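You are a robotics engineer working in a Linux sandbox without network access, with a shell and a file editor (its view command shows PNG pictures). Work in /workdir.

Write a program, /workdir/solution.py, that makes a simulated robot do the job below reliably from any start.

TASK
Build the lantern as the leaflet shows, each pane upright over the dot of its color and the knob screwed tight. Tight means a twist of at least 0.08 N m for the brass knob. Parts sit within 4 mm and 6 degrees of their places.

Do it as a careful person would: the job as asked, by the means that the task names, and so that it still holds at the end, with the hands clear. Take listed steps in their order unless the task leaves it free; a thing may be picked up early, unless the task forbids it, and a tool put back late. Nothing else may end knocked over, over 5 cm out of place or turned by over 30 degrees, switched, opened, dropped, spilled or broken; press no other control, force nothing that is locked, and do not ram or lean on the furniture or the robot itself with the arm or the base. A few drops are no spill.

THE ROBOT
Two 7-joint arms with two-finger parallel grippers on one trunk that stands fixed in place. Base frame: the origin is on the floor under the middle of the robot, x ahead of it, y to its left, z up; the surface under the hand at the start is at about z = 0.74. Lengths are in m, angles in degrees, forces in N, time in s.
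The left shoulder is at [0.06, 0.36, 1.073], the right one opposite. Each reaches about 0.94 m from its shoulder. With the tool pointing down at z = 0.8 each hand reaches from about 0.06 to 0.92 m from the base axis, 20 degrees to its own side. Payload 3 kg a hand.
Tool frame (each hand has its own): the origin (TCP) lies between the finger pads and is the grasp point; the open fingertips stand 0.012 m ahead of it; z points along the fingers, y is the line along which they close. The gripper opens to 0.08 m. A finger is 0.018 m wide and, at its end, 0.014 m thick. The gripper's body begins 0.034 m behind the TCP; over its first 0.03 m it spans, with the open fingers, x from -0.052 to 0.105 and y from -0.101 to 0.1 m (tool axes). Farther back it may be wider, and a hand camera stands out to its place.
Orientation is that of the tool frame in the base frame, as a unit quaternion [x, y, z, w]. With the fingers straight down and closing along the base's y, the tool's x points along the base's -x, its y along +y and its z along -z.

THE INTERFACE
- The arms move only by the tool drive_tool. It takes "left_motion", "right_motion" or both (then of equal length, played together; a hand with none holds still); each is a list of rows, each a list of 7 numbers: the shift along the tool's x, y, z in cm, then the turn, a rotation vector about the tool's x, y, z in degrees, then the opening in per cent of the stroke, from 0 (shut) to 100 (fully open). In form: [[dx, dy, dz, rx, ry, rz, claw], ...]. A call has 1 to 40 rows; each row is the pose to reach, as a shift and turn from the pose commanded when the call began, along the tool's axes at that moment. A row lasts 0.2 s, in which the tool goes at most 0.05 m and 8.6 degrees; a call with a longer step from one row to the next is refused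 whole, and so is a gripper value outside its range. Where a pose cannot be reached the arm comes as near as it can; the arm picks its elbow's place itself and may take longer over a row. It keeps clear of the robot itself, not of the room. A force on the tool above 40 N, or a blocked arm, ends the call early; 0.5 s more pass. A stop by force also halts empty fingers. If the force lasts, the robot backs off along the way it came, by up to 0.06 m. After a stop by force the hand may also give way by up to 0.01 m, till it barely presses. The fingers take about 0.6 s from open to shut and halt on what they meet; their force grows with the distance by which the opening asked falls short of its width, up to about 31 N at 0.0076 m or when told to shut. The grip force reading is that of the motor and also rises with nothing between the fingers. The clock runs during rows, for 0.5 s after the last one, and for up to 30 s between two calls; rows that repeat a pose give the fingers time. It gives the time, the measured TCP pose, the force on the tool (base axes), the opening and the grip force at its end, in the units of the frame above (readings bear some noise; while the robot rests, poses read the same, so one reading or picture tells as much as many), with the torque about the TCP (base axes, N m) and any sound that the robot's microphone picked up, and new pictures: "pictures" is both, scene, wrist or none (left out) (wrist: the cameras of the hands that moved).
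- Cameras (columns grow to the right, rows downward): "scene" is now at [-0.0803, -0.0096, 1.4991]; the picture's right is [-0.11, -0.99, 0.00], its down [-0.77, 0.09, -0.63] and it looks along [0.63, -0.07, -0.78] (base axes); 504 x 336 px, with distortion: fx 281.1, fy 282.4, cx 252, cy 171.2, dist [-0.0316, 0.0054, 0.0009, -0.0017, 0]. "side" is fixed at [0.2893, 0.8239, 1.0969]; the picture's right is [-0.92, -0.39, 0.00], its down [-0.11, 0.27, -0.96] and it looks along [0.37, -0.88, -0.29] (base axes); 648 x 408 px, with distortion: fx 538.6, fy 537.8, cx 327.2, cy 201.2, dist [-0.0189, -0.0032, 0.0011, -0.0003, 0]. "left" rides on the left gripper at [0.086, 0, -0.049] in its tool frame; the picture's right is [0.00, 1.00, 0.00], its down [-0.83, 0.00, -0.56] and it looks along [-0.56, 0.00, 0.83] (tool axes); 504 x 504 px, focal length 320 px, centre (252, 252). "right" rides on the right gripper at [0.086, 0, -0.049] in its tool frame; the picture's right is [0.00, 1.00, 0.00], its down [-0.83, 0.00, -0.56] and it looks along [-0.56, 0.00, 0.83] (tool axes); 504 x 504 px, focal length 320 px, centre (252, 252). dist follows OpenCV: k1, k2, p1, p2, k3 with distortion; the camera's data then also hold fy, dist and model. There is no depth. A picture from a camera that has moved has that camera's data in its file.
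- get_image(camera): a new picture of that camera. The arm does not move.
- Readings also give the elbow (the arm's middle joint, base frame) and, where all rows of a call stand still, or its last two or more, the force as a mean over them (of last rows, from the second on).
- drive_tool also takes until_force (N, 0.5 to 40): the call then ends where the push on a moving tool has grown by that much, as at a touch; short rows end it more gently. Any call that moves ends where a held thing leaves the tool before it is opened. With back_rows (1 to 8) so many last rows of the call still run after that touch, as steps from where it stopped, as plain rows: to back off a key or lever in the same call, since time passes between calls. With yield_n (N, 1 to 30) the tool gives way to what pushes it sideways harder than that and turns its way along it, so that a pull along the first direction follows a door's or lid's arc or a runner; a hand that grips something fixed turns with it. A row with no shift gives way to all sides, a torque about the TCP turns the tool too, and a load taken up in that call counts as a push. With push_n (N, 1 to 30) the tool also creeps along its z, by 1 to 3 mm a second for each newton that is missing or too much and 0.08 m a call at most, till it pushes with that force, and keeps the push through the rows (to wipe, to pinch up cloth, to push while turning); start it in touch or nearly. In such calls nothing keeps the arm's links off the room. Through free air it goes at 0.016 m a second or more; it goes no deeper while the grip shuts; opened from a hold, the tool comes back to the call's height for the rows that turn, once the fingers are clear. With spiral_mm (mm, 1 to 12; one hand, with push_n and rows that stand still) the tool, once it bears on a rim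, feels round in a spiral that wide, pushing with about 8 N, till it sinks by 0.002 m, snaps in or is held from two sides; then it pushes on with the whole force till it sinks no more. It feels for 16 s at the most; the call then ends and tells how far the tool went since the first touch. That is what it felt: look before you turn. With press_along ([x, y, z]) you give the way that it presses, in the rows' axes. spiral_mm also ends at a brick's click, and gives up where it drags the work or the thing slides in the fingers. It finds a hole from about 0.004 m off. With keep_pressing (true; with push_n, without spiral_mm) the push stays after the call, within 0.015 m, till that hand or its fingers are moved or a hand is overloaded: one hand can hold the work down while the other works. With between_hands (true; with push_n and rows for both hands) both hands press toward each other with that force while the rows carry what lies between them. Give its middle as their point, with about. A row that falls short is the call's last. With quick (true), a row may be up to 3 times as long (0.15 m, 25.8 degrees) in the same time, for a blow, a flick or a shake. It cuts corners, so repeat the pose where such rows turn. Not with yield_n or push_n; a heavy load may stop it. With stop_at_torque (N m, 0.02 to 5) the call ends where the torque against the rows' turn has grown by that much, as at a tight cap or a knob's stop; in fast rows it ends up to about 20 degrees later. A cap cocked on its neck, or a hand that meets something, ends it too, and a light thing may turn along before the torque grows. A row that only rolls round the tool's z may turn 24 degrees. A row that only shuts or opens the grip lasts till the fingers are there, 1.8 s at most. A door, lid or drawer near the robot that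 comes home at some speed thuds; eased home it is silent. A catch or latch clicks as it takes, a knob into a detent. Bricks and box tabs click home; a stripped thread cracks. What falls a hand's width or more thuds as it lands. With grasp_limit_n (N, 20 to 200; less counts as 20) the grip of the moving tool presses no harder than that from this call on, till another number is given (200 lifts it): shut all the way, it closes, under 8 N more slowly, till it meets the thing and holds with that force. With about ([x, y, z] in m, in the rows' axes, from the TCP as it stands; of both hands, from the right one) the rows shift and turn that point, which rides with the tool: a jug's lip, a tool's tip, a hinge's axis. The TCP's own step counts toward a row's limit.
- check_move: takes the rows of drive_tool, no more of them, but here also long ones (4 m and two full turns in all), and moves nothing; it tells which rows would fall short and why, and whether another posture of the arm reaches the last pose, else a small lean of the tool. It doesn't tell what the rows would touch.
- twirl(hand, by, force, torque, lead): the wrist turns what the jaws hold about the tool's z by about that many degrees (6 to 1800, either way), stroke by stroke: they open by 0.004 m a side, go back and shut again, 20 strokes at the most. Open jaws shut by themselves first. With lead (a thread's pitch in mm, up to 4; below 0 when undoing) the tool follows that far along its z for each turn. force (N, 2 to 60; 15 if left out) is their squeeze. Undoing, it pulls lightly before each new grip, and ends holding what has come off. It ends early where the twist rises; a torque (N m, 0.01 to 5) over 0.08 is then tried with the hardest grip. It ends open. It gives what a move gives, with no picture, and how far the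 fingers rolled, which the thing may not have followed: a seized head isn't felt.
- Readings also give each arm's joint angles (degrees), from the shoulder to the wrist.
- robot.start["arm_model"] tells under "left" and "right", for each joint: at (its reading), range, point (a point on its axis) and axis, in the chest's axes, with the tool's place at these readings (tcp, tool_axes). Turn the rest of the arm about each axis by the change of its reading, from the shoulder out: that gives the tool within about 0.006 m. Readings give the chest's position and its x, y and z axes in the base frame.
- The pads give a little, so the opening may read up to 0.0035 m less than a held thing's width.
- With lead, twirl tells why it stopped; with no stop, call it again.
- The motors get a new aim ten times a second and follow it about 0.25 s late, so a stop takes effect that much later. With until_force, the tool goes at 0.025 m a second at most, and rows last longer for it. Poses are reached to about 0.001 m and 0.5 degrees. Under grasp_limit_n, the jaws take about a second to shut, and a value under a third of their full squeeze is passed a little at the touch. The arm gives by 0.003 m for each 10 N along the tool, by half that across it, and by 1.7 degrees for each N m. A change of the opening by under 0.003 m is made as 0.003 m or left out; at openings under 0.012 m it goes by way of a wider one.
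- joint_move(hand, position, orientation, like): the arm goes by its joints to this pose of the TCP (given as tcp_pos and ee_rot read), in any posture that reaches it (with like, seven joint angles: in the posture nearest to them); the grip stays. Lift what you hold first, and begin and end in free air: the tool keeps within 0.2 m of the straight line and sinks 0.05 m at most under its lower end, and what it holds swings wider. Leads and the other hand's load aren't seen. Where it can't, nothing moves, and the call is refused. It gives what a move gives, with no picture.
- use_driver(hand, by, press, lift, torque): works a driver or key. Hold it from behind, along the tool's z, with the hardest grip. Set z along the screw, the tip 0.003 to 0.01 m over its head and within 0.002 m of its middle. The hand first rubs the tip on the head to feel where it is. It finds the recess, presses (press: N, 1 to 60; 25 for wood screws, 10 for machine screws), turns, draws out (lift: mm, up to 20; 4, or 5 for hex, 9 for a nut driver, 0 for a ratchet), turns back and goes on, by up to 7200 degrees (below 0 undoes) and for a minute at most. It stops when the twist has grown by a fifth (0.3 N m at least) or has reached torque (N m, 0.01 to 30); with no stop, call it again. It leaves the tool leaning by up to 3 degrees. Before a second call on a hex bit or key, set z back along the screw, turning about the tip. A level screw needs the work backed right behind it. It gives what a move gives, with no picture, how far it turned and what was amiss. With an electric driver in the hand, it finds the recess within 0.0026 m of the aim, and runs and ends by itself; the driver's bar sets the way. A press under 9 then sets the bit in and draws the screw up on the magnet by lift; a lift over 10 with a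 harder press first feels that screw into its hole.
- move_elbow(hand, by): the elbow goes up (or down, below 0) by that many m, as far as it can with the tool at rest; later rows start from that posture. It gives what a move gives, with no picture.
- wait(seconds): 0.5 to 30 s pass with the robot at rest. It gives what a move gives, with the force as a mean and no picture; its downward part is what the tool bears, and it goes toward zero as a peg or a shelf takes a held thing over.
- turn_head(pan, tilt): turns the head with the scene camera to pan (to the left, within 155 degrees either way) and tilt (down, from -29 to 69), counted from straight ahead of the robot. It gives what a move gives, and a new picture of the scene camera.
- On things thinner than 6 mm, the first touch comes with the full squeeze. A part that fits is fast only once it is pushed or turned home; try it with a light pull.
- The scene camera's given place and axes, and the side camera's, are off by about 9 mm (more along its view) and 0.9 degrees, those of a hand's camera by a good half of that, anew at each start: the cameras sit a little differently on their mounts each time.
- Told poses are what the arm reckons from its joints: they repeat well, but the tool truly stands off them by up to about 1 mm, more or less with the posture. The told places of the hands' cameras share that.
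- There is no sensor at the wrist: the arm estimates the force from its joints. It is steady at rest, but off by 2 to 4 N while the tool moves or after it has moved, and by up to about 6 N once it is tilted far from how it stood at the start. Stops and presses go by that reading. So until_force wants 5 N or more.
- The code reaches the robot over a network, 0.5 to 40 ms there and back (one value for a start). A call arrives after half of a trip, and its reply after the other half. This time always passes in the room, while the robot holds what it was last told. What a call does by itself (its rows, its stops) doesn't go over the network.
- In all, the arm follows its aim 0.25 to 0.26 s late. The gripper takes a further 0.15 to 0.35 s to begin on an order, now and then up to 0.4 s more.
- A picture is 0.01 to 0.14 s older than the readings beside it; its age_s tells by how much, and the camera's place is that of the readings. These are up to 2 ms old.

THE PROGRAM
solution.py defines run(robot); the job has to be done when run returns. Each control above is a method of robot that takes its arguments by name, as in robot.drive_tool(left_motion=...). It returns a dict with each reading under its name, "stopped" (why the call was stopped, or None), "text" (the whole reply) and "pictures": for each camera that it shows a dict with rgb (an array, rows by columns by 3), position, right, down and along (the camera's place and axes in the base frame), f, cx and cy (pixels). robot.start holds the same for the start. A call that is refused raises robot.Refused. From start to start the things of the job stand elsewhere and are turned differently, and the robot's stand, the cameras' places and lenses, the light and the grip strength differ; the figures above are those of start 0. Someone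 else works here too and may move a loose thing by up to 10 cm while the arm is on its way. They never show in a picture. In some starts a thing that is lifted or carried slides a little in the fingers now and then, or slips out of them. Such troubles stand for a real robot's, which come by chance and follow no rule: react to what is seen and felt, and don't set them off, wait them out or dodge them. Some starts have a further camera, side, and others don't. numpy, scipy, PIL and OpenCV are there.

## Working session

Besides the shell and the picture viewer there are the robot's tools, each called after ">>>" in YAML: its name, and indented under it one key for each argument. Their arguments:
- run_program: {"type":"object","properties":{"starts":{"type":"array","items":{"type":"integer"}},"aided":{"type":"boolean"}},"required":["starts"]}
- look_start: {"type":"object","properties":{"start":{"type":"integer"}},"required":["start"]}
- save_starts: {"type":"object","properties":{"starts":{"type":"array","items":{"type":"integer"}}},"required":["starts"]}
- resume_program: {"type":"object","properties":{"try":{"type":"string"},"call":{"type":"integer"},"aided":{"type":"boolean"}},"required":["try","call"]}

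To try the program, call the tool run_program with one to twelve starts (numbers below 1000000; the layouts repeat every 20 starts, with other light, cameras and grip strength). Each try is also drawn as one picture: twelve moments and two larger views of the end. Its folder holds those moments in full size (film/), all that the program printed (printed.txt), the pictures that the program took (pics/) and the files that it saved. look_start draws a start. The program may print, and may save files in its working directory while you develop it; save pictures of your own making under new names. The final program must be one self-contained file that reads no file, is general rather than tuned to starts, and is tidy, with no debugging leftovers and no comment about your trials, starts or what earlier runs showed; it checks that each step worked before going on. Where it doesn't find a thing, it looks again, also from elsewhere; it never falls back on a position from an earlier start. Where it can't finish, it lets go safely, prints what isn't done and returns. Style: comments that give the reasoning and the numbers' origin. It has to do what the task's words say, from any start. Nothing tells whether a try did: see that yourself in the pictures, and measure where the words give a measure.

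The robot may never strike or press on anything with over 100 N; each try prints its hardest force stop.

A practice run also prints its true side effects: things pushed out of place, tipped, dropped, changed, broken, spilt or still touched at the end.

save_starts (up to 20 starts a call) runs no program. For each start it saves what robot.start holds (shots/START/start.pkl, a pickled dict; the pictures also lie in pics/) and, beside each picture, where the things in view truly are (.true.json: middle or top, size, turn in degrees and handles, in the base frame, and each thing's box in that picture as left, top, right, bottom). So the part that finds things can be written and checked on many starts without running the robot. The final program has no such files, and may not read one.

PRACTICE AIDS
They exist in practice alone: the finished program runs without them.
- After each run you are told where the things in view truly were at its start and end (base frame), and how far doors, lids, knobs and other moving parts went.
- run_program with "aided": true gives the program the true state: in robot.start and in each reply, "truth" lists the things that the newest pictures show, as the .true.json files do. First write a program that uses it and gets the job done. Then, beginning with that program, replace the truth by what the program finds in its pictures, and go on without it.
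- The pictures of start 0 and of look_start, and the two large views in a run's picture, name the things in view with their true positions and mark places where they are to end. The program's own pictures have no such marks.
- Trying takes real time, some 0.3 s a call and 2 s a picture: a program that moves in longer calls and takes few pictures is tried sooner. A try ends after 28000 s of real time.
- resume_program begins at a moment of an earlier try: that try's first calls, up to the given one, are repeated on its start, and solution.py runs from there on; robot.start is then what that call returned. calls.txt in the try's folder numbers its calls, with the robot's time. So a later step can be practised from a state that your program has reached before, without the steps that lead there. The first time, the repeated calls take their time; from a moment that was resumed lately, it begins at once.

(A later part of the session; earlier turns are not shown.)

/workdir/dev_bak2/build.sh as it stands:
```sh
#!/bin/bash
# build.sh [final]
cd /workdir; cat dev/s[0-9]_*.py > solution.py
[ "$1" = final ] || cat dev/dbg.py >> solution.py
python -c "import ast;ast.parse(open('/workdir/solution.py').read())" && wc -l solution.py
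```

>>> run_program:
  starts: [136,137,138,139,140,141,142,143]

```text
start 136: the program ran to its end; ended at 1164 s after 690 calls; force stops 1, the hardest at 40 N; side effects: none; picture: runs/070_start136/film.png
truly, at the start (base frame, m): lantern base middle [0.495, 0.044, 0.752], turned 20.0 degrees; brass cup middle [0.423, -0.106, 0.75], turned 67.0 degrees; battery tea light middle [0.338, -0.17, 0.763], turned -55.0 degrees; grooved post middle [0.599, 0.323, 0.807], turned -64.0 degrees; grooved post middle [0.621, 0.278, 0.807], turned -154.0 degrees; grooved post middle [0.643, 0.233, 0.807], turned -64.0 degrees; grooved post middle [0.665, 0.188, 0.807], turned -154.0 degrees; red heart pane middle [0.61, -0.211, 0.794], turned -113.0 degrees; yellow star pane middle [0.537, -0.179, 0.794], turned -113.0 degrees; green fir pane middle [0.647, -0.227, 0.794], turned -113.0 degrees; blue flower pane middle [0.573, -0.195, 0.794], turned -113.0 degrees; top frame middle [0.474, 0.35, 0.749], turned -88.0 degrees; copper roof middle [0.468, -0.416, 0.771], turned -142.0 degrees; brass knob middle [0.428, -0.185, 0.755], turned -29.0 degrees; pane block middle [0.592, -0.203, 0.749], turned -113.0 degrees; post block middle [0.632, 0.256, 0.75], turned -64.0 degrees
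truly, at the end (base frame, m): lantern base middle [0.499, 0.044, 0.752], turned 12.0 degrees; brass cup middle [0.498, 0.045, 0.768], turned 79.0 degrees; battery tea light middle [0.499, 0.045, 0.785], turned -43.0 degrees; grooved post middle [0.464, -0.01, 0.809], turned 11.0 degrees; grooved post middle [0.553, 0.009, 0.809], turned 102.0 degrees; grooved post middle [0.444, 0.08, 0.809], turned -78.0 degrees; grooved post middle [0.534, 0.099, 0.809], turned -168.0 degrees; red heart pane middle [0.508, -0.001, 0.813], turned -168.0 degrees; yellow star pane middle [0.544, 0.053, 0.813], turned -78.0 degrees; green fir pane middle [0.49, 0.089, 0.813], turned -168.0 degrees; blue flower pane middle [0.454, 0.035, 0.813], turned -78.0 degrees; top frame middle [0.499, 0.044, 0.872], turned -78.0 degrees; copper roof middle [0.499, 0.044, 0.904], turned -78.0 degrees; brass knob middle [0.499, 0.044, 0.941], turned -17.0 degrees
The lantern is built, and its knob is tight.
#14 moved cup 88; notook; #42 INJECT post 1.4 [0.64 0.24 1.01]; #51 FOUND post at [0.647 0.237 0.808] tilt 5; #71 LOWER green pane short 107.7; #78 LOWER green pane short 107.5; #79 set gree tilt 0; #80 regrip [-9.4 -0.3 92.1]; #109 INJECT top frame 1.4 [0.43 0.35 0.91]; #116 FOUND top frame at [0.476 0.352 0.748] tilt 0; #118 STOP stopped in row 2 (left hand): the force on the tool passed its limit at 40 N (the readings are from after the stop); the; #124 INJECT roof 2.4 [0.47 -0.33 0.96]; #131 FOUND roof at [0.504 -0.453 0.770] tilt 0

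start 137: the program ran to its end; ended at 1962 s after 1101 calls; force stops 0; side effects: none; picture: runs/070_start137/film.png
truly, at the start (base frame, m): lantern base middle [0.645, 0.057, 0.752], turned -104.0 degrees; brass cup middle [0.469, 0.122, 0.75], turned -125.0 degrees; battery tea light middle [0.414, 0.201, 0.763], turned 56.0 degrees; grooved post middle [0.666, 0.37, 0.807], turned -77.0 degrees; grooved post middle [0.677, 0.322, 0.807], turned -167.0 degrees; grooved post middle [0.688, 0.273, 0.807], turned -77.0 degrees; grooved post middle [0.699, 0.224, 0.807], turned -167.0 degrees; red heart pane middle [0.545, -0.176, 0.794], turned -121.0 degrees; yellow star pane middle [0.477, -0.136, 0.794], turned -121.0 degrees; green fir pane middle [0.58, -0.197, 0.794], turned -121.0 degrees; blue flower pane middle [0.511, -0.156, 0.794], turned -121.0 degrees; top frame middle [0.501, 0.326, 0.749], turned 106.0 degrees; copper roof middle [0.687, -0.354, 0.771], turned 68.0 degrees; brass knob middle [0.509, -0.037, 0.755], turned -20.0 degrees; post block middle [0.682, 0.297, 0.75], turned -77.0 degrees; pane block middle [0.528, -0.166, 0.749], turned -121.0 degrees
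truly, at the end (base frame, m): lantern base middle [0.641, 0.055, 0.752], turned -111.0 degrees; brass cup middle [0.642, 0.054, 0.768], turned -112.0 degrees; battery tea light middle [0.642, 0.054, 0.785], turned 50.0 degrees; grooved post middle [0.616, 0.114, 0.809], turned -112.0 degrees; grooved post middle [0.668, -0.005, 0.809], turned 68.0 degrees; grooved post middle [0.582, 0.029, 0.809], turned -21.0 degrees; grooved post middle [0.701, 0.081, 0.809], turned 158.0 degrees; red heart pane middle [0.599, 0.072, 0.813], turned -112.0 degrees; yellow star pane middle [0.624, 0.012, 0.813], turned -22.0 degrees; green fir pane middle [0.684, 0.037, 0.813], turned -112.0 degrees; blue flower pane middle [0.658, 0.098, 0.813], turned -22.0 degrees; top frame middle [0.641, 0.055, 0.872], turned 68.0 degrees; copper roof middle [0.641, 0.055, 0.904], turned 68.0 degrees; brass knob middle [0.641, 0.055, 0.941], turned 150.0 degrees
The lantern is built, and its knob is tight.
#37 INJECT post 2.0 [0.65 0.30 1.01]; #46 FOUND post at [0.663 0.362 0.823] tilt 0; #61 INJECT post 4.2 [0.70 0.08 1.01]; #68 FOUND post at [0.703 0.054 0.817] tilt 32; #108 INJECT top frame 3.0 [0.54 0.16 0.92]; #115 FOUND top frame at [0.551 0.231 0.748] tilt 0; #129 INJECT knob 3.4 [0.64 0.05 0.99]; #136 FOUND knob at [0.651 -0.042 0.753] tilt 78; d; d; d; d; d; d; d; d; d; #184 set knob tilt 85; #190 set knob tilt 25

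start 138: the program ran to its end; ended at 1093 s after 663 calls; force stops 0; side effects: none; picture: runs/070_start138/film.png
truly, at the start (base frame, m): lantern base middle [0.702, -0.013, 0.752], turned 86.0 degrees; brass cup middle [0.464, 0.009, 0.75], turned -117.0 degrees; battery tea light middle [0.637, -0.407, 0.763], turned -90.0 degrees; grooved post middle [0.742, 0.256, 0.807], turned -105.0 degrees; grooved post middle [0.729, 0.208, 0.807], turned 165.0 degrees; grooved post middle [0.716, 0.159, 0.807], turned -105.0 degrees; grooved post middle [0.703, 0.111, 0.807], turned 165.0 degrees; red heart pane middle [0.684, -0.19, 0.794], turned -95.0 degrees; yellow star pane middle [0.604, -0.183, 0.794], turned -95.0 degrees; green fir pane middle [0.723, -0.193, 0.794], turned -95.0 degrees; blue flower pane middle [0.644, -0.186, 0.794], turned -95.0 degrees; top frame middle [0.553, 0.228, 0.749], turned 25.0 degrees; copper roof middle [0.57, -0.515, 0.771], turned 20.0 degrees; brass knob middle [0.534, -0.357, 0.755], turned -121.0 degrees; pane block middle [0.664, -0.188, 0.749], turned -95.0 degrees; post block middle [0.723, 0.184, 0.75], turned -105.0 degrees
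truly, at the end (base frame, m): lantern base middle [0.704, -0.013, 0.752], turned 85.0 degrees; brass cup middle [0.704, -0.013, 0.768], turned -137.0 degrees; battery tea light middle [0.704, -0.012, 0.785], turned -45.0 degrees; grooved post middle [0.654, -0.055, 0.809], turned -5.0 degrees; grooved post middle [0.662, 0.037, 0.809], turned -95.0 degrees; grooved post middle [0.753, 0.029, 0.809], turned 175.0 degrees; grooved post middle [0.745, -0.063, 0.809], turned 85.0 degrees; red heart pane middle [0.75, -0.018, 0.813], turned -95.0 degrees; yellow star pane middle [0.708, 0.032, 0.813], turned 174.0 degrees; green fir pane middle [0.658, -0.009, 0.813], turned -95.0 degrees; blue flower pane middle [0.7, -0.059, 0.813], turned 175.0 degrees; top frame middle [0.704, -0.013, 0.872], turned -5.0 degrees; copper roof middle [0.704, -0.013, 0.904], turned 86.0 degrees; brass knob middle [0.704, -0.013, 0.941], turned -124.0 degrees
The lantern is built, and its knob is tight.
#13 DROP cup 1.5s [0.464 0.009 0.865] w 0.0 told; #22 FOUND cup at [0.476 0.006 0.750] tilt 0; #45 INJECT post 1.5 [0.73 0.21 1.01]; #52 FOUND post at [0.729 0.209 0.807] tilt 0; #76 slide yellow pane 1.00 [1.4 3.2] -0.8; #79 LOWER yellow pane short 2.1; #112 slide roof 1.00 [1.0 9.6] -0.8; #119 INJECT knob 4.0 [0.59 -0.24 0.99]; #126 FOUND knob at [0.558 -0.308 0.755] tilt 1

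start 139: the program ran to its end; ended at 1201 s after 709 calls; force stops 0; side effects: none; picture: runs/070_start139/film.png
truly, at the start (base frame, m): lantern base middle [0.576, 0.085, 0.752], turned -55.0 degrees; brass cup middle [0.461, 0.289, 0.75], turned 104.0 degrees; battery tea light middle [0.673, -0.322, 0.763], turned -6.0 degrees; grooved post middle [0.739, 0.416, 0.807], turned -100.0 degrees; grooved post middle [0.731, 0.367, 0.807], turned 170.0 degrees; grooved post middle [0.722, 0.318, 0.807], turned -100.0 degrees; grooved post middle [0.713, 0.268, 0.807], turned 170.0 degrees; red heart pane middle [0.7, -0.195, 0.794], turned -101.0 degrees; yellow star pane middle [0.621, -0.18, 0.794], turned -101.0 degrees; green fir pane middle [0.739, -0.203, 0.794], turned -101.0 degrees; blue flower pane middle [0.66, -0.188, 0.794], turned -101.0 degrees; top frame middle [0.484, 0.474, 0.749], turned -26.0 degrees; copper roof middle [0.473, -0.257, 0.771], turned 140.0 degrees; brass knob middle [0.572, -0.083, 0.755], turned -130.0 degrees; post block middle [0.726, 0.342, 0.75], turned -100.0 degrees; pane block middle [0.68, -0.192, 0.749], turned -101.0 degrees
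truly, at the end (base frame, m): lantern base middle [0.576, 0.086, 0.752], turned -56.0 degrees; brass cup middle [0.576, 0.086, 0.768], turned 93.0 degrees; battery tea light middle [0.577, 0.086, 0.785], turned -1.0 degrees; grooved post middle [0.564, 0.022, 0.809], turned 35.0 degrees; grooved post middle [0.64, 0.074, 0.809], turned 124.0 degrees; grooved post middle [0.512, 0.098, 0.809], turned -56.0 degrees; grooved post middle [0.588, 0.15, 0.809], turned -146.0 degrees; red heart pane middle [0.538, 0.059, 0.813], turned -55.0 degrees; yellow star pane middle [0.601, 0.047, 0.813], turned -145.0 degrees; green fir pane middle [0.614, 0.111, 0.813], turned -55.0 degrees; blue flower pane middle [0.549, 0.123, 0.813], turned -145.0 degrees; top frame middle [0.576, 0.086, 0.872], turned -56.0 degrees; copper roof middle [0.576, 0.086, 0.904], turned -145.0 degrees; brass knob middle [0.576, 0.086, 0.941], turned 11.0 degrees
The lantern is built, and its knob is tight.
#39 INJECT post 3.8 [0.51 0.10 1.01]; #48 FOUND post at [0.538 0.125 0.826] tilt 0; #103 INJECT knob 4.0 [0.58 0.09 0.99]; #117 FOUND knob at [0.866 -0.324 0.753] tilt 79; u; #120 set knob tilt 10; #132 FOUND knob at [0.659 -0.353 0.756] tilt 0; #132 moved knob 90; notook

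start 140: the program ran to its end; ended at 1224 s after 796 calls; force stops 0; side effects: lantern knob on the floor; picture: runs/070_start140/film.png
truly, at the start (base frame, m): lantern base middle [0.643, 0.018, 0.752], turned -62.0 degrees; brass cup middle [0.412, -0.093, 0.75], turned 155.0 degrees; battery tea light middle [0.493, 0.027, 0.763], turned -83.0 degrees; grooved post middle [0.65, 0.375, 0.807], turned -108.0 degrees; grooved post middle [0.634, 0.327, 0.807], turned 162.0 degrees; grooved post middle [0.619, 0.28, 0.807], turned -108.0 degrees; grooved post middle [0.603, 0.232, 0.807], turned 162.0 degrees; red heart pane middle [0.625, -0.19, 0.794], turned -118.0 degrees; yellow star pane middle [0.554, -0.152, 0.794], turned -118.0 degrees; green fir pane middle [0.66, -0.209, 0.794], turned -118.0 degrees; blue flower pane middle [0.589, -0.171, 0.794], turned -118.0 degrees; top frame middle [0.442, 0.209, 0.749], turned 10.0 degrees; copper roof middle [0.521, -0.434, 0.771], turned 78.0 degrees; brass knob middle [0.453, -0.338, 0.755], turned -110.0 degrees; pane block middle [0.607, -0.181, 0.749], turned -118.0 degrees; post block middle [0.627, 0.304, 0.75], turned -108.0 degrees
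truly, at the end (base frame, m): lantern base middle [0.643, 0.018, 0.752], turned -62.0 degrees; brass cup middle [0.644, 0.018, 0.768], turned 169.0 degrees; battery tea light middle [0.644, 0.019, 0.785], turned -38.0 degrees; grooved post middle [0.625, -0.044, 0.809], turned 29.0 degrees; grooved post middle [0.581, 0.037, 0.809], turned -62.0 degrees; grooved post middle [0.662, 0.081, 0.809], turned -61.0 degrees; grooved post middle [0.706, 0.0, 0.809], turned 119.0 degrees; red heart pane middle [0.603, -0.004, 0.813], turned -62.0 degrees; yellow star pane middle [0.666, -0.022, 0.813], turned -151.0 degrees; green fir pane middle [0.684, 0.041, 0.813], turned -62.0 degrees; blue flower pane middle [0.622, 0.059, 0.813], turned -151.0 degrees; top frame middle [0.644, 0.019, 0.872], turned 29.0 degrees; copper roof middle [0.644, 0.02, 0.904], turned 119.0 degrees; brass knob middle [-0.601, 0.496, 0.013], turned -102.0 degrees; post block middle [0.627, 0.304, 0.75], turned -108.0 degrees
Stopped: the knob fell and was not found again.
Not set in: knob.
#19 INJECT tea light 2.5 [0.61 0.02 0.93]; #28 FOUND tea light at [0.541 0.011 0.762] tilt 1; #44 INJECT post 3.7 [0.65 0.18 1.01]; #51 FOUND post at [0.698 0.179 0.749] tilt 90; #54 set post tilt 90; #60 slide post 1.00 [1.9 1.9] 0.4; #60 set post tilt 0; #78 INJECT post 2.9 [0.63 0.28 1.01]; #85 FOUND post at [0.542 0.266 0.759] tilt 82; u; #88 set post tilt 0; #142 INJECT knob 3.1 [0.51 -0.23 0.98]

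start 141: the program ran to its end; ended at 430 s after 254 calls; force stops 0; side effects: none; picture: runs/070_start141/film.png
truly, at the start (base frame, m): lantern base middle [0.633, 0.012, 0.752], turned -179.0 degrees; brass cup middle [0.467, 0.076, 0.75], turned 97.0 degrees; battery tea light middle [0.456, -0.269, 0.763], turned -160.0 degrees; grooved post middle [0.687, 0.297, 0.807], turned -81.0 degrees; grooved post middle [0.694, 0.248, 0.807], turned -171.0 degrees; grooved post middle [0.702, 0.198, 0.807], turned -81.0 degrees; grooved post middle [0.709, 0.149, 0.807], turned -171.0 degrees; red heart pane middle [0.572, -0.154, 0.794], turned -106.0 degrees; yellow star pane middle [0.495, -0.132, 0.794], turned -106.0 degrees; green fir pane middle [0.611, -0.165, 0.794], turned -106.0 degrees; blue flower pane middle [0.534, -0.143, 0.794], turned -106.0 degrees; top frame middle [0.544, 0.387, 0.749], turned -64.0 degrees; copper roof middle [0.563, -0.416, 0.771], turned 148.0 degrees; brass knob middle [0.74, -0.222, 0.755], turned 60.0 degrees; pane block middle [0.553, -0.148, 0.749], turned -106.0 degrees; post block middle [0.698, 0.223, 0.75], turned -81.0 degrees
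truly, at the end (base frame, m): lantern base middle [0.634, 0.013, 0.752], turned -179.0 degrees; brass cup middle [0.634, 0.013, 0.768], turned 143.0 degrees; battery tea light middle [0.515, -0.137, 0.777], turned -19.0 degrees; grooved post middle [0.687, 0.297, 0.807], turned -81.0 degrees; grooved post middle [0.694, 0.248, 0.807], turned -171.0 degrees; grooved post middle [0.702, 0.198, 0.807], turned -81.0 degrees; grooved post middle [0.709, 0.149, 0.807], turned -171.0 degrees; red heart pane middle [0.572, -0.154, 0.794], turned -106.0 degrees; yellow star pane middle [0.491, -0.131, 0.794], turned -106.0 degrees; green fir pane middle [0.611, -0.165, 0.794], turned -106.0 degrees; blue flower pane middle [0.538, -0.144, 0.794], turned -106.0 degrees; top frame middle [0.544, 0.387, 0.749], turned -64.0 degrees; copper roof middle [0.563, -0.416, 0.771], turned 148.0 degrees; brass knob middle [0.74, -0.222, 0.755], turned 60.0 degrees
Stopped: the tea light fell and was not found again.
Not set in: tea light, post, post, post, post, green pane, red pane, blue pane, yellow pane, top frame, roof, knob.
#13 DROP cup 5.6s [0.633 0.012 0.820] w 0.0335 told; #13 DROP cup 7.1s [0.633 0.012 0.922] w 0.0 untold; #22 FOUND cup at [0.633 0.013 0.770] tilt 5; #24 DROP cup 1.4s [0.634 0.014 0.877] w 0.0 told; #31 FOUND cup at [0.633 0.013 0.772] tilt 4; #40 INJECT tea light 3.3 [0.59 -0.05 0.93]

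start 142: the program ran to its end; ended at 269 s after 161 calls; force stops 0; side effects: lantern light on the floor; picture: runs/070_start142/film.png
truly, at the start (base frame, m): lantern base middle [0.457, -0.008, 0.752], turned 41.0 degrees; brass cup middle [0.292, 0.056, 0.75], turned -4.0 degrees; battery tea light middle [0.3, -0.025, 0.763], turned -176.0 degrees; grooved post middle [0.519, 0.341, 0.807], turned -91.0 degrees; grooved post middle [0.517, 0.291, 0.807], turned 179.0 degrees; grooved post middle [0.516, 0.241, 0.807], turned -91.0 degrees; grooved post middle [0.515, 0.191, 0.807], turned 179.0 degrees; red heart pane middle [0.508, -0.314, 0.794], turned -119.0 degrees; yellow star pane middle [0.438, -0.275, 0.794], turned -119.0 degrees; green fir pane middle [0.543, -0.333, 0.794], turned -119.0 degrees; blue flower pane middle [0.473, -0.295, 0.794], turned -119.0 degrees; top frame middle [0.354, 0.339, 0.749], turned -136.0 degrees; copper roof middle [0.415, -0.541, 0.771], turned 47.0 degrees; brass knob middle [0.303, -0.168, 0.755], turned -156.0 degrees; pane block middle [0.491, -0.304, 0.749], turned -119.0 degrees; leaflet middle [0.763, 0.066, 0.873], turned -85.0 degrees
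truly, at the end (base frame, m): lantern base middle [0.457, -0.008, 0.752], turned 41.0 degrees; brass cup middle [0.457, -0.008, 0.768], turned 7.0 degrees; battery tea light middle [0.689, 0.256, 0.023], turned 60.0 degrees; grooved post middle [0.519, 0.341, 0.807], turned -91.0 degrees; grooved post middle [0.517, 0.291, 0.807], turned 179.0 degrees; grooved post middle [0.516, 0.241, 0.807], turned -91.0 degrees; grooved post middle [0.515, 0.191, 0.807], turned 179.0 degrees; red heart pane middle [0.508, -0.314, 0.794], turned -119.0 degrees; yellow star pane middle [0.438, -0.275, 0.794], turned -119.0 degrees; green fir pane middle [0.543, -0.333, 0.794], turned -119.0 degrees; blue flower pane middle [0.473, -0.295, 0.794], turned -119.0 degrees; top frame middle [0.354, 0.339, 0.749], turned -136.0 degrees; copper roof middle [0.415, -0.541, 0.771], turned 47.0 degrees; brass knob middle [0.303, -0.168, 0.755], turned -156.0 degrees; pane block middle [0.491, -0.304, 0.749], turned -119.0 degrees; post block middle [0.517, 0.266, 0.75], turned -91.0 degrees
Stopped: the tea light fell and was not found again.
Not set in: tea light, post, post, post, post, green pane, red pane, blue pane, yellow pane, top frame, roof, knob.
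#19 INJECT tea light 3.0 [0.46 -0.01 0.93]

start 143: the program ran to its end; ended at 368 s after 223 calls; force stops 0; side effects: lantern light on the floor; picture: runs/070_start143/film.png
truly, at the start (base frame, m): lantern base middle [0.563, 0.065, 0.752], turned -27.0 degrees; brass cup middle [0.432, 0.263, 0.75], turned -53.0 degrees; battery tea light middle [0.419, 0.114, 0.763], turned -11.0 degrees; grooved post middle [0.623, 0.426, 0.807], turned -63.0 degrees; grooved post middle [0.646, 0.382, 0.807], turned -153.0 degrees; grooved post middle [0.669, 0.337, 0.807], turned -63.0 degrees; grooved post middle [0.692, 0.293, 0.807], turned -153.0 degrees; red heart pane middle [0.647, -0.117, 0.794], turned -101.0 degrees; yellow star pane middle [0.569, -0.102, 0.794], turned -101.0 degrees; green fir pane middle [0.687, -0.125, 0.794], turned -101.0 degrees; blue flower pane middle [0.608, -0.11, 0.794], turned -101.0 degrees; top frame middle [0.469, 0.448, 0.749], turned -15.0 degrees; copper roof middle [0.651, -0.338, 0.771], turned 60.0 degrees; brass knob middle [0.478, -0.377, 0.755], turned -165.0 degrees; pane block middle [0.628, -0.114, 0.749], turned -101.0 degrees; post block middle [0.657, 0.359, 0.75], turned -63.0 degrees
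truly, at the end (base frame, m): lantern base middle [0.563, 0.065, 0.752], turned -27.0 degrees; brass cup middle [0.563, 0.065, 0.768], turned -51.0 degrees; battery tea light middle [0.181, 0.099, 0.034], turned 26.0 degrees; grooved post middle [0.623, 0.426, 0.807], turned -63.0 degrees; grooved post middle [0.646, 0.382, 0.807], turned -153.0 degrees; grooved post middle [0.669, 0.337, 0.807], turned -63.0 degrees; grooved post middle [0.692, 0.293, 0.807], turned -153.0 degrees; red heart pane middle [0.647, -0.117, 0.794], turned -101.0 degrees; yellow star pane middle [0.569, -0.102, 0.794], turned -101.0 degrees; green fir pane middle [0.687, -0.125, 0.794], turned -101.0 degrees; blue flower pane middle [0.608, -0.11, 0.794], turned -101.0 degrees; top frame middle [0.469, 0.448, 0.749], turned -15.0 degrees; copper roof middle [0.651, -0.338, 0.771], turned 60.0 degrees; brass knob middle [0.478, -0.377, 0.755], turned -165.0 degrees; post block middle [0.657, 0.359, 0.75], turned -63.0 degrees
Stopped: the tea light fell and was not found again.
Not set in: tea light, post, post, post, post, green pane, red pane, blue pane, yellow pane, top frame, roof, knob.
#14 moved cup 59; notook; #16 INJECT cup 1.8 [0.43 0.20 0.92]; #25 FOUND cup at [0.423 0.203 0.751] tilt 0; #33 INJECT tea light 2.9 [0.56 0.07 0.93]
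```

```bash
cd /workdir && ls && ls dev && wc -l dev/s*.py && cat dev/build.sh
```

```text
dev
dev_bak1
dev_bak2
dev_bak3
dev_bak4
dev_bak5
dev_bak6
final_058.py.bak
pics
runs
shots
solution.py
start0
summ.py
bench.py
build.sh
dbg.py
e1.py
e2.py
e3.py
e4.py
e5.py
e6.py
ed.py
exlib.py
fall.py
film.py
ik.py
l1.py
l2.py
l3.py
l4.py
l5.py
lab.sh
lablib.py
meas.py
mont.py
raw.py
refine.py
s0_head.py
s1_geometry.py
s2_vision.py
s3_arm.py
s4_job.py
see.py
showrec.py
tools.py
     9 dev/s0_head.py
   322 dev/s1_geometry.py
   502 dev/s2_vision.py
   284 dev/s3_arm.py
   953 dev/s4_job.py
    39 dev/see.py
    15 dev/showrec.py
  2124 total
#!/bin/bash
# build.sh [final | python settings for the debug hooks]
cd /workdir; cat dev/s[0-9]_*.py > solution.py
[ "$1" = final ] || { cat dev/dbg.py >> solution.py; echo "$1" >> solution.py; }
python -c "import ast;ast.parse(open('/workdir/solution.py').read())" && wc -l solution.py
```

```bash
cd /workdir && cat dev/s0_head.py dev/s1_geometry.py
```

```text
"""Builds the lantern in the leaflet's order: cup, tea light, four posts, four panes, top frame, roof, knob.

The parts fit with about half a millimetre of play, and the cameras' told places are off by several.
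So all things are found by fitting edge models of them to the pictures of the hand cameras, which are
first calibrated on the lantern's base. A held part is lined up over its seat from pictures that show
both, felt down into it, and looked at again after the fingers have let go. A thing that was moved
or that fell is searched for, and a fallen part is put right and taken up anew.
"""

import functools
import itertools

import cv2
import numpy as np
from scipy.optimize import least_squares
from scipy.spatial import ConvexHull, KDTree
from scipy.spatial.transform import Rotation

MM = 0.001
DEG = np.pi / 180
TABLE = 0.74                        # height of the table top, from the task


# ----------------------------------------------------------------------------------------------
# Poses are 4 x 4 matrices; a yaw is in degrees about the vertical.
# ----------------------------------------------------------------------------------------------

def nudge(x=0.0, y=0.0, z=0.0, rx=0.0, ry=0.0, rz=0.0):
    """The pose with this shift (m) and this rotation vector (rad)."""
    pose = np.eye(4)
    pose[:3, :3] = Rotation.from_rotvec([rx, ry, rz]).as_matrix()
    pose[:3, 3] = x, y, z
    return pose


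def upright(x=0.0, y=0.0, z=0.0, yaw=0.0):
    return nudge(x, y, z, rz=yaw * DEG)


def inverse(pose):
    return np.linalg.inv(pose)


def between(a, b):
    """The six numbers of the nudge, in a's axes, that leads from a to b."""
    step = inverse(a) @ b
    return np.r_[step[:3, 3], Rotation.from_matrix(step[:3, :3]).as_rotvec()]


def apply(pose, points):
    return np.asarray(points, float) @ pose[:3, :3].T + pose[:3, 3]


def yaw_of(pose):
    return np.arctan2(pose[1, 0], pose[0, 0]) / DEG


def tilt_of(pose):
    """The angle (degrees) between the pose's z axis and straight up."""
    return np.arccos(np.clip(pose[2, 2], -1, 1)) / DEG


def wrap(angle, period=360.0):
    return (angle + period / 2) % period - period / 2


def best_of(offers):
    """Of tuples that begin with a score, the one with the highest."""
    return max(offers, key=lambda offer: offer[0], default=(-np.inf, None))


def unit(v):
    return v / (np.linalg.norm(v, axis=-1, keepdims=True) + 1e-12)


# ----------------------------------------------------------------------------------------------
# Models of the parts. Sizes are in mm, measured from calibrated close-ups; the origin of each
# lies in the middle of its underside.
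# ----------------------------------------------------------------------------------------------

UP = np.array([0.0, 0.0, 1.0])


def square(z, hx, hy=None, x=0.0, y=0.0):
    hy = hx if hy is None else hy
    return np.array([[x + hx, y - hy, z], [x + hx, y + hy, z], [x - hx, y + hy, z], [x - hx, y - hy, z]])


def bevelled(hx, hy, height, bevel):
    """The rings of a box with all its edges bevelled."""
    def ring(z, inset):
        corners = square(z, hx - inset, hy - inset)
        return np.array([corner + unit(corners[(i + k) % 4] - corner) * bevel
                         for i, corner in enumerate(corners) for k in (-1, 1)])

    return ring(0, bevel), ring(bevel, 0), ring(height - bevel, 0), ring(height, bevel)


def circle(z, r, x=0.0, y=0.0, n=36):
    a = np.arange(n) * 2 * np.pi / n
    return np.stack([x + r * np.cos(a), y + r * np.sin(a), np.full(n, z)], 1)


class Shape:
    """What a camera can see of a part: points along its edges, points on its skin, and the convex
    solids that hide whatever lies behind them."""

    def __init__(self, spacing):
        self.spacing = spacing
        self.edges = np.zeros((0, 14))      # point, direction, the two faces' normals, is a crease, weight
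        self.skin = np.zeros((0, 6))        # point, normal
        self.solids = []                    # planes (normal, offset) of each convex solid
        self.corners = np.zeros((0, 3))

    @property
    def middle(self):
        return (self.corners.min(0) + self.corners.max(0)) / 2

    @property
    def points(self):
        return np.vstack([self.edges[::2, :3], self.skin[:, :3], self.corners])

    def line(self, a, b, normal, other=None, crease=True, arc=False):
        """The points of a straight edge share their error, so a long edge must not outvote the
        short ones at its ends: each weighs about the same. An arc is a small piece of a ring."""
        a, b = np.asarray(a, float), np.asarray(b, float)
        if np.linalg.norm(b - a) < 2.5 and not arc:
            return
        n = max(1 if arc else 3, int(np.linalg.norm(b - a) / self.spacing))
        points = (a + (b - a) * ((np.arange(n) + 0.5) / n)[:, None]) * MM
        weight = 1.0 if arc else 3.0 * n ** 0.33
        rest = np.r_[unit(b - a), normal, normal if other is None else other, crease, weight / n]
        self.edges = np.vstack([self.edges, np.hstack([points, np.tile(rest, (n, 1))])])

    def mark(self, ring, normal=UP):
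        """A closed outline on a face: a hole's rim or a painted dot."""
        for a, b in zip(ring, np.roll(ring, -1, 0)):
            self.line(a, b, normal, arc=len(ring) > 4)

    def solid(self, *rings):
        points = np.vstack(rings) * MM
        self.solids.append(np.unique(ConvexHull(points).equations.round(6), axis=0))
        self.corners = np.vstack([self.corners, points])

    def patch(self, quad, normal):
        a, b, c, d = quad
        steps = [(np.arange(n) + 0.5) / n for n in
                 (max(1, int(np.linalg.norm(p - a) / (3 * self.spacing))) for p in (b, d))]
        points = [(a + (b - a) * s) * (1 - t) + (d + (c - d) * s) * t for s in steps[0] for t in steps[1]]
        self.skin = np.vstack([self.skin, np.hstack([np.array(points) * MM, np.tile(normal, (len(points), 1))])])

    def loft(self, *rings, top=True, sharp=True):
        """A convex solid through these level rings, from the bottom up. Rounded sides, and edges
        that are not sharp, show truly only where they turn away from the camera."""
        self.solid(*rings)
        n = len(rings[0])
        sides = [unit(np.cross(np.roll(lo, -1, 0) - lo, hi - lo)) for lo, hi in zip(rings, rings[1:])]
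        faces = [np.tile(-UP, (n, 1))] + sides + [np.tile(UP, (n, 1))]
        for k, ring in enumerate(rings):
            for i in range(n):
                j = (i + 1) % n
                if faces[k][i] @ faces[k + 1][i] < 0.999:
                    self.line(ring[i], ring[j], faces[k][i], faces[k + 1][i], sharp, arc=n > 8)
                if k < len(sides):
                    self.line(ring[i], rings[k + 1][i], sides[k][i - 1], sides[k][i], crease=n == 4)
                    self.patch([ring[i], ring[j], rings[k + 1][j], rings[k + 1][i]], sides[k][i])
        if top:
            self.patch(rings[-1][::n // 4], UP)
        return self


SOCKET = 46.0           # the posts' sockets, from the base's middle along each of its axes
DOT = 59.5              # the coloured dots, likewise
BASE_TOP, POST_TOP, PANE_TOP, FRAME_TOP = 24.0, 125.0, 98.0, 18.0
SIDES = np.array([[1, 0], [0, 1], [-1, 0], [0, -1]])


def base_shape():
    shape = Shape(3.0).loft(*bevelled(68, 68, BASE_TOP, 1.0), sharp=False)
    shape.mark(circle(BASE_TOP, 23.4))
    for x, y in SIDES:
        shape.mark(square(BASE_TOP, 9.1, x=SOCKET * (x - y), y=SOCKET * (x + y)))
        shape.mark(circle(BASE_TOP + 0.4, 5.5, DOT * x, DOT * y, n=16))
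    return shape


def frame_shape():
    shape = Shape(3.0)
    outer, inner = square(0, 64), square(0, 33)
    lid = FRAME_TOP * UP
    for i, out in enumerate(np.c_[SIDES, np.zeros(4)]):
        j, before = (i + 1) % 4, np.cross(out, UP)
        rail = np.array([outer[i], outer[j], inner[j], inner[i]])
        shape.solid(rail, rail + lid)
        shape.patch(rail + lid, UP)
        shape.line(outer[i], outer[i] + lid, out, before)
        for ring, normal in ((outer, out), (inner, -out)):
            shape.line(ring[i], ring[j], normal, -UP)
            shape.line(ring[i] + lid, ring[j] + lid, normal, UP)
    return shape


def post_shape():
    """Chamfered at both ends; grooves 4 wide and 5 deep run down its +x and +y faces."""
    shape = Shape(2.0).loft(square(0, 7), square(3, 9), square(122, 9), square(POST_TOP, 7))
    for out, across in ((np.eye(3)[0], np.eye(3)[1]), (np.eye(3)[1], np.eye(3)[0])):
        floor = 4 * out + POST_TOP * UP
        shape.line(floor - 2 * across, floor + 2 * across, UP)
        for lip in (2 * across, -2 * across):
            shape.line(9 * out + lip + 3 * UP, 9 * out + lip + 122 * UP, out)
            shape.line(floor + lip, floor + lip + 3 * out, UP)
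    return shape


def pane_shape():
    """It spans its x axis. The two lower corners are clipped, and a printed bar marks the top."""
    shape = Shape(1.5).loft(square(0, 38.5, 1.5), square(4, 41, 1.5), square(PANE_TOP, 41, 1.5))
    for face in (1, -1):
        shape.mark(square(1.6 * face, 35, 3, y=92.2)[:, [0, 2, 1]], [0, face, 0])
    return shape


def roof_shape():
    """A chamfered spigot that drops into the frame, the pyramid, the chimney and the stud."""
    shape = Shape(2.5).loft(square(8, 50), square(10, 50), square(33, 18), top=False)
    shape.loft(square(33, 15), square(52.5, 15))
    shape.solid(square(0, 30), square(8, 32.5))
    return shape.loft(circle(52.5, 2.9, n=16), circle(61, 2.9, n=16), circle(62, 2.1, n=16), top=False, sharp=False)


def cup_shape():
    """The rim is chamfered inside. The floor and twelve staves leave the view into it open."""
    shape = Shape(2.0).loft(circle(0, 21.6), circle(1.4, 23), circle(20, 23.1), sharp=False)
    shape.edges[shape.edges[:, 2] > 19.9 * MM, 12] = 1
    shape.mark(circle(0, 21.6), -UP)
    shape.mark(circle(20, 21))
    shape.mark(circle(4, 20))
    throat = circle(18, 20)
    for a, b in zip(throat, np.roll(throat, -1, 0)):
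        shape.line(a, b, -unit((a + b) * [1, 1, 0]), arc=True)
    shape.solids = []
    shape.solid(circle(0, 21.6), circle(1.4, 23), circle(4, 23))
    for i in range(12):
        shape.solid(*(circle(z, r, n=12)[[i - 1, i]] for z in (3, 19) for r in (20.8, 23)))
    return shape


def light_shape():
    """Only the flame tells its top from its bottom. It has another colour, so it gets no skin."""
    flame = (27.2, 2.3), (32, 4.3), (40, 3.1), (46.5, 0.6)
    shape = Shape(2.0).loft(*(circle(z, r, n=12) for z, r in flame), sharp=False)
    shape.skin = shape.skin[:0]
    return shape.loft(circle(0, 17.5), circle(1.5, 19), circle(26.2, 19), circle(27.2, 18), sharp=False)


def knob_shape():
    """A neck, a fluted head and a smooth dome."""
    shape = Shape(2.0).loft(circle(0, 9.8), circle(12, 6.6), top=False, sharp=False)
    head = (12, 10.1), (15.1, 13.2), (25.1, 13.2), (28, 10.8), (30, 7.5), (31.3, 3.8)
    shape.loft(*(circle(z, r) for z, r in head), sharp=False)
    shape.edges[np.abs(shape.edges[:, 2] - 25.1 * MM) < 0.01 * MM, 12] = 1
    return shape


def block_shape(hx, hy, height):
    return Shape(3.0).loft(*bevelled(hx, hy, height, 1.0), sharp=False)


def leaflet_shape():
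    """A board of 420 x 300 that leans back by 30 degrees; its origin lies under its front edge."""
    foot, head = square(3, 2, 210, x=1), square(264, 2, 210, x=152)
    shape, normal = Shape(6.0), np.array([-np.cos(30 * DEG), 0, 0.5])
    face = np.array([foot[2], foot[3], head[3], head[2]])
    shape.solid(foot, head, square(0, 2, 210, x=193))
    shape.mark(face, normal)
    shape.patch(face, normal)
    return shape


def table_shape():
    """Only its near edge, which runs along its y axis."""
    shape = Shape(10.0)
    shape.line([0, -550, 0], [0, 550, 0], UP)
    return shape


def finger_shape(width):
    """Both fingers in the tool's axes, a millimetre too large, so that their outline is never
    taken for an edge of a part."""
    shape, gap = Shape(3.0), width / MM / 2 + 0.3
    for side in (1, -1):
        shape.solid(square(13, 10, 7.6, y=side * (gap + 7.6)), square(-45, 13, 17, y=side * (gap + 17)))
    return shape


class Thing:
    """A shape with its colours, and the pose at which it is believed to be."""

    def __init__(self, name, shape, colours=(), pose=None):
        self.name, self.shape, self.colours = name, shape, colours
        self.pose = upright(z=TABLE) if pose is None else pose

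    @property
    def at(self):
        return self.pose[:3, 3]

    @property
    def middle(self):
        """Its pose, with the origin moved to its middle."""
        return self.pose @ nudge(*self.shape.middle)

    @property
    def corners(self):
        return apply(self.pose, self.shape.corners)

    @property
    def top(self):
        return self.corners[:, 2].max()

    @property
    def level(self):
        """A level pose under its middle: the axes in which it slides and turns on the table."""
        return upright(*self.middle[:2, 3], TABLE)

    def contains(self, point):
        local = apply(inverse(self.pose), point)
        return any((planes[:, :3] @ local + planes[:, 3] < 0).all() for planes in self.shape.solids)


def points_of(things):
    return np.vstack([apply(thing.pose, thing.shape.points) for thing in things])
```

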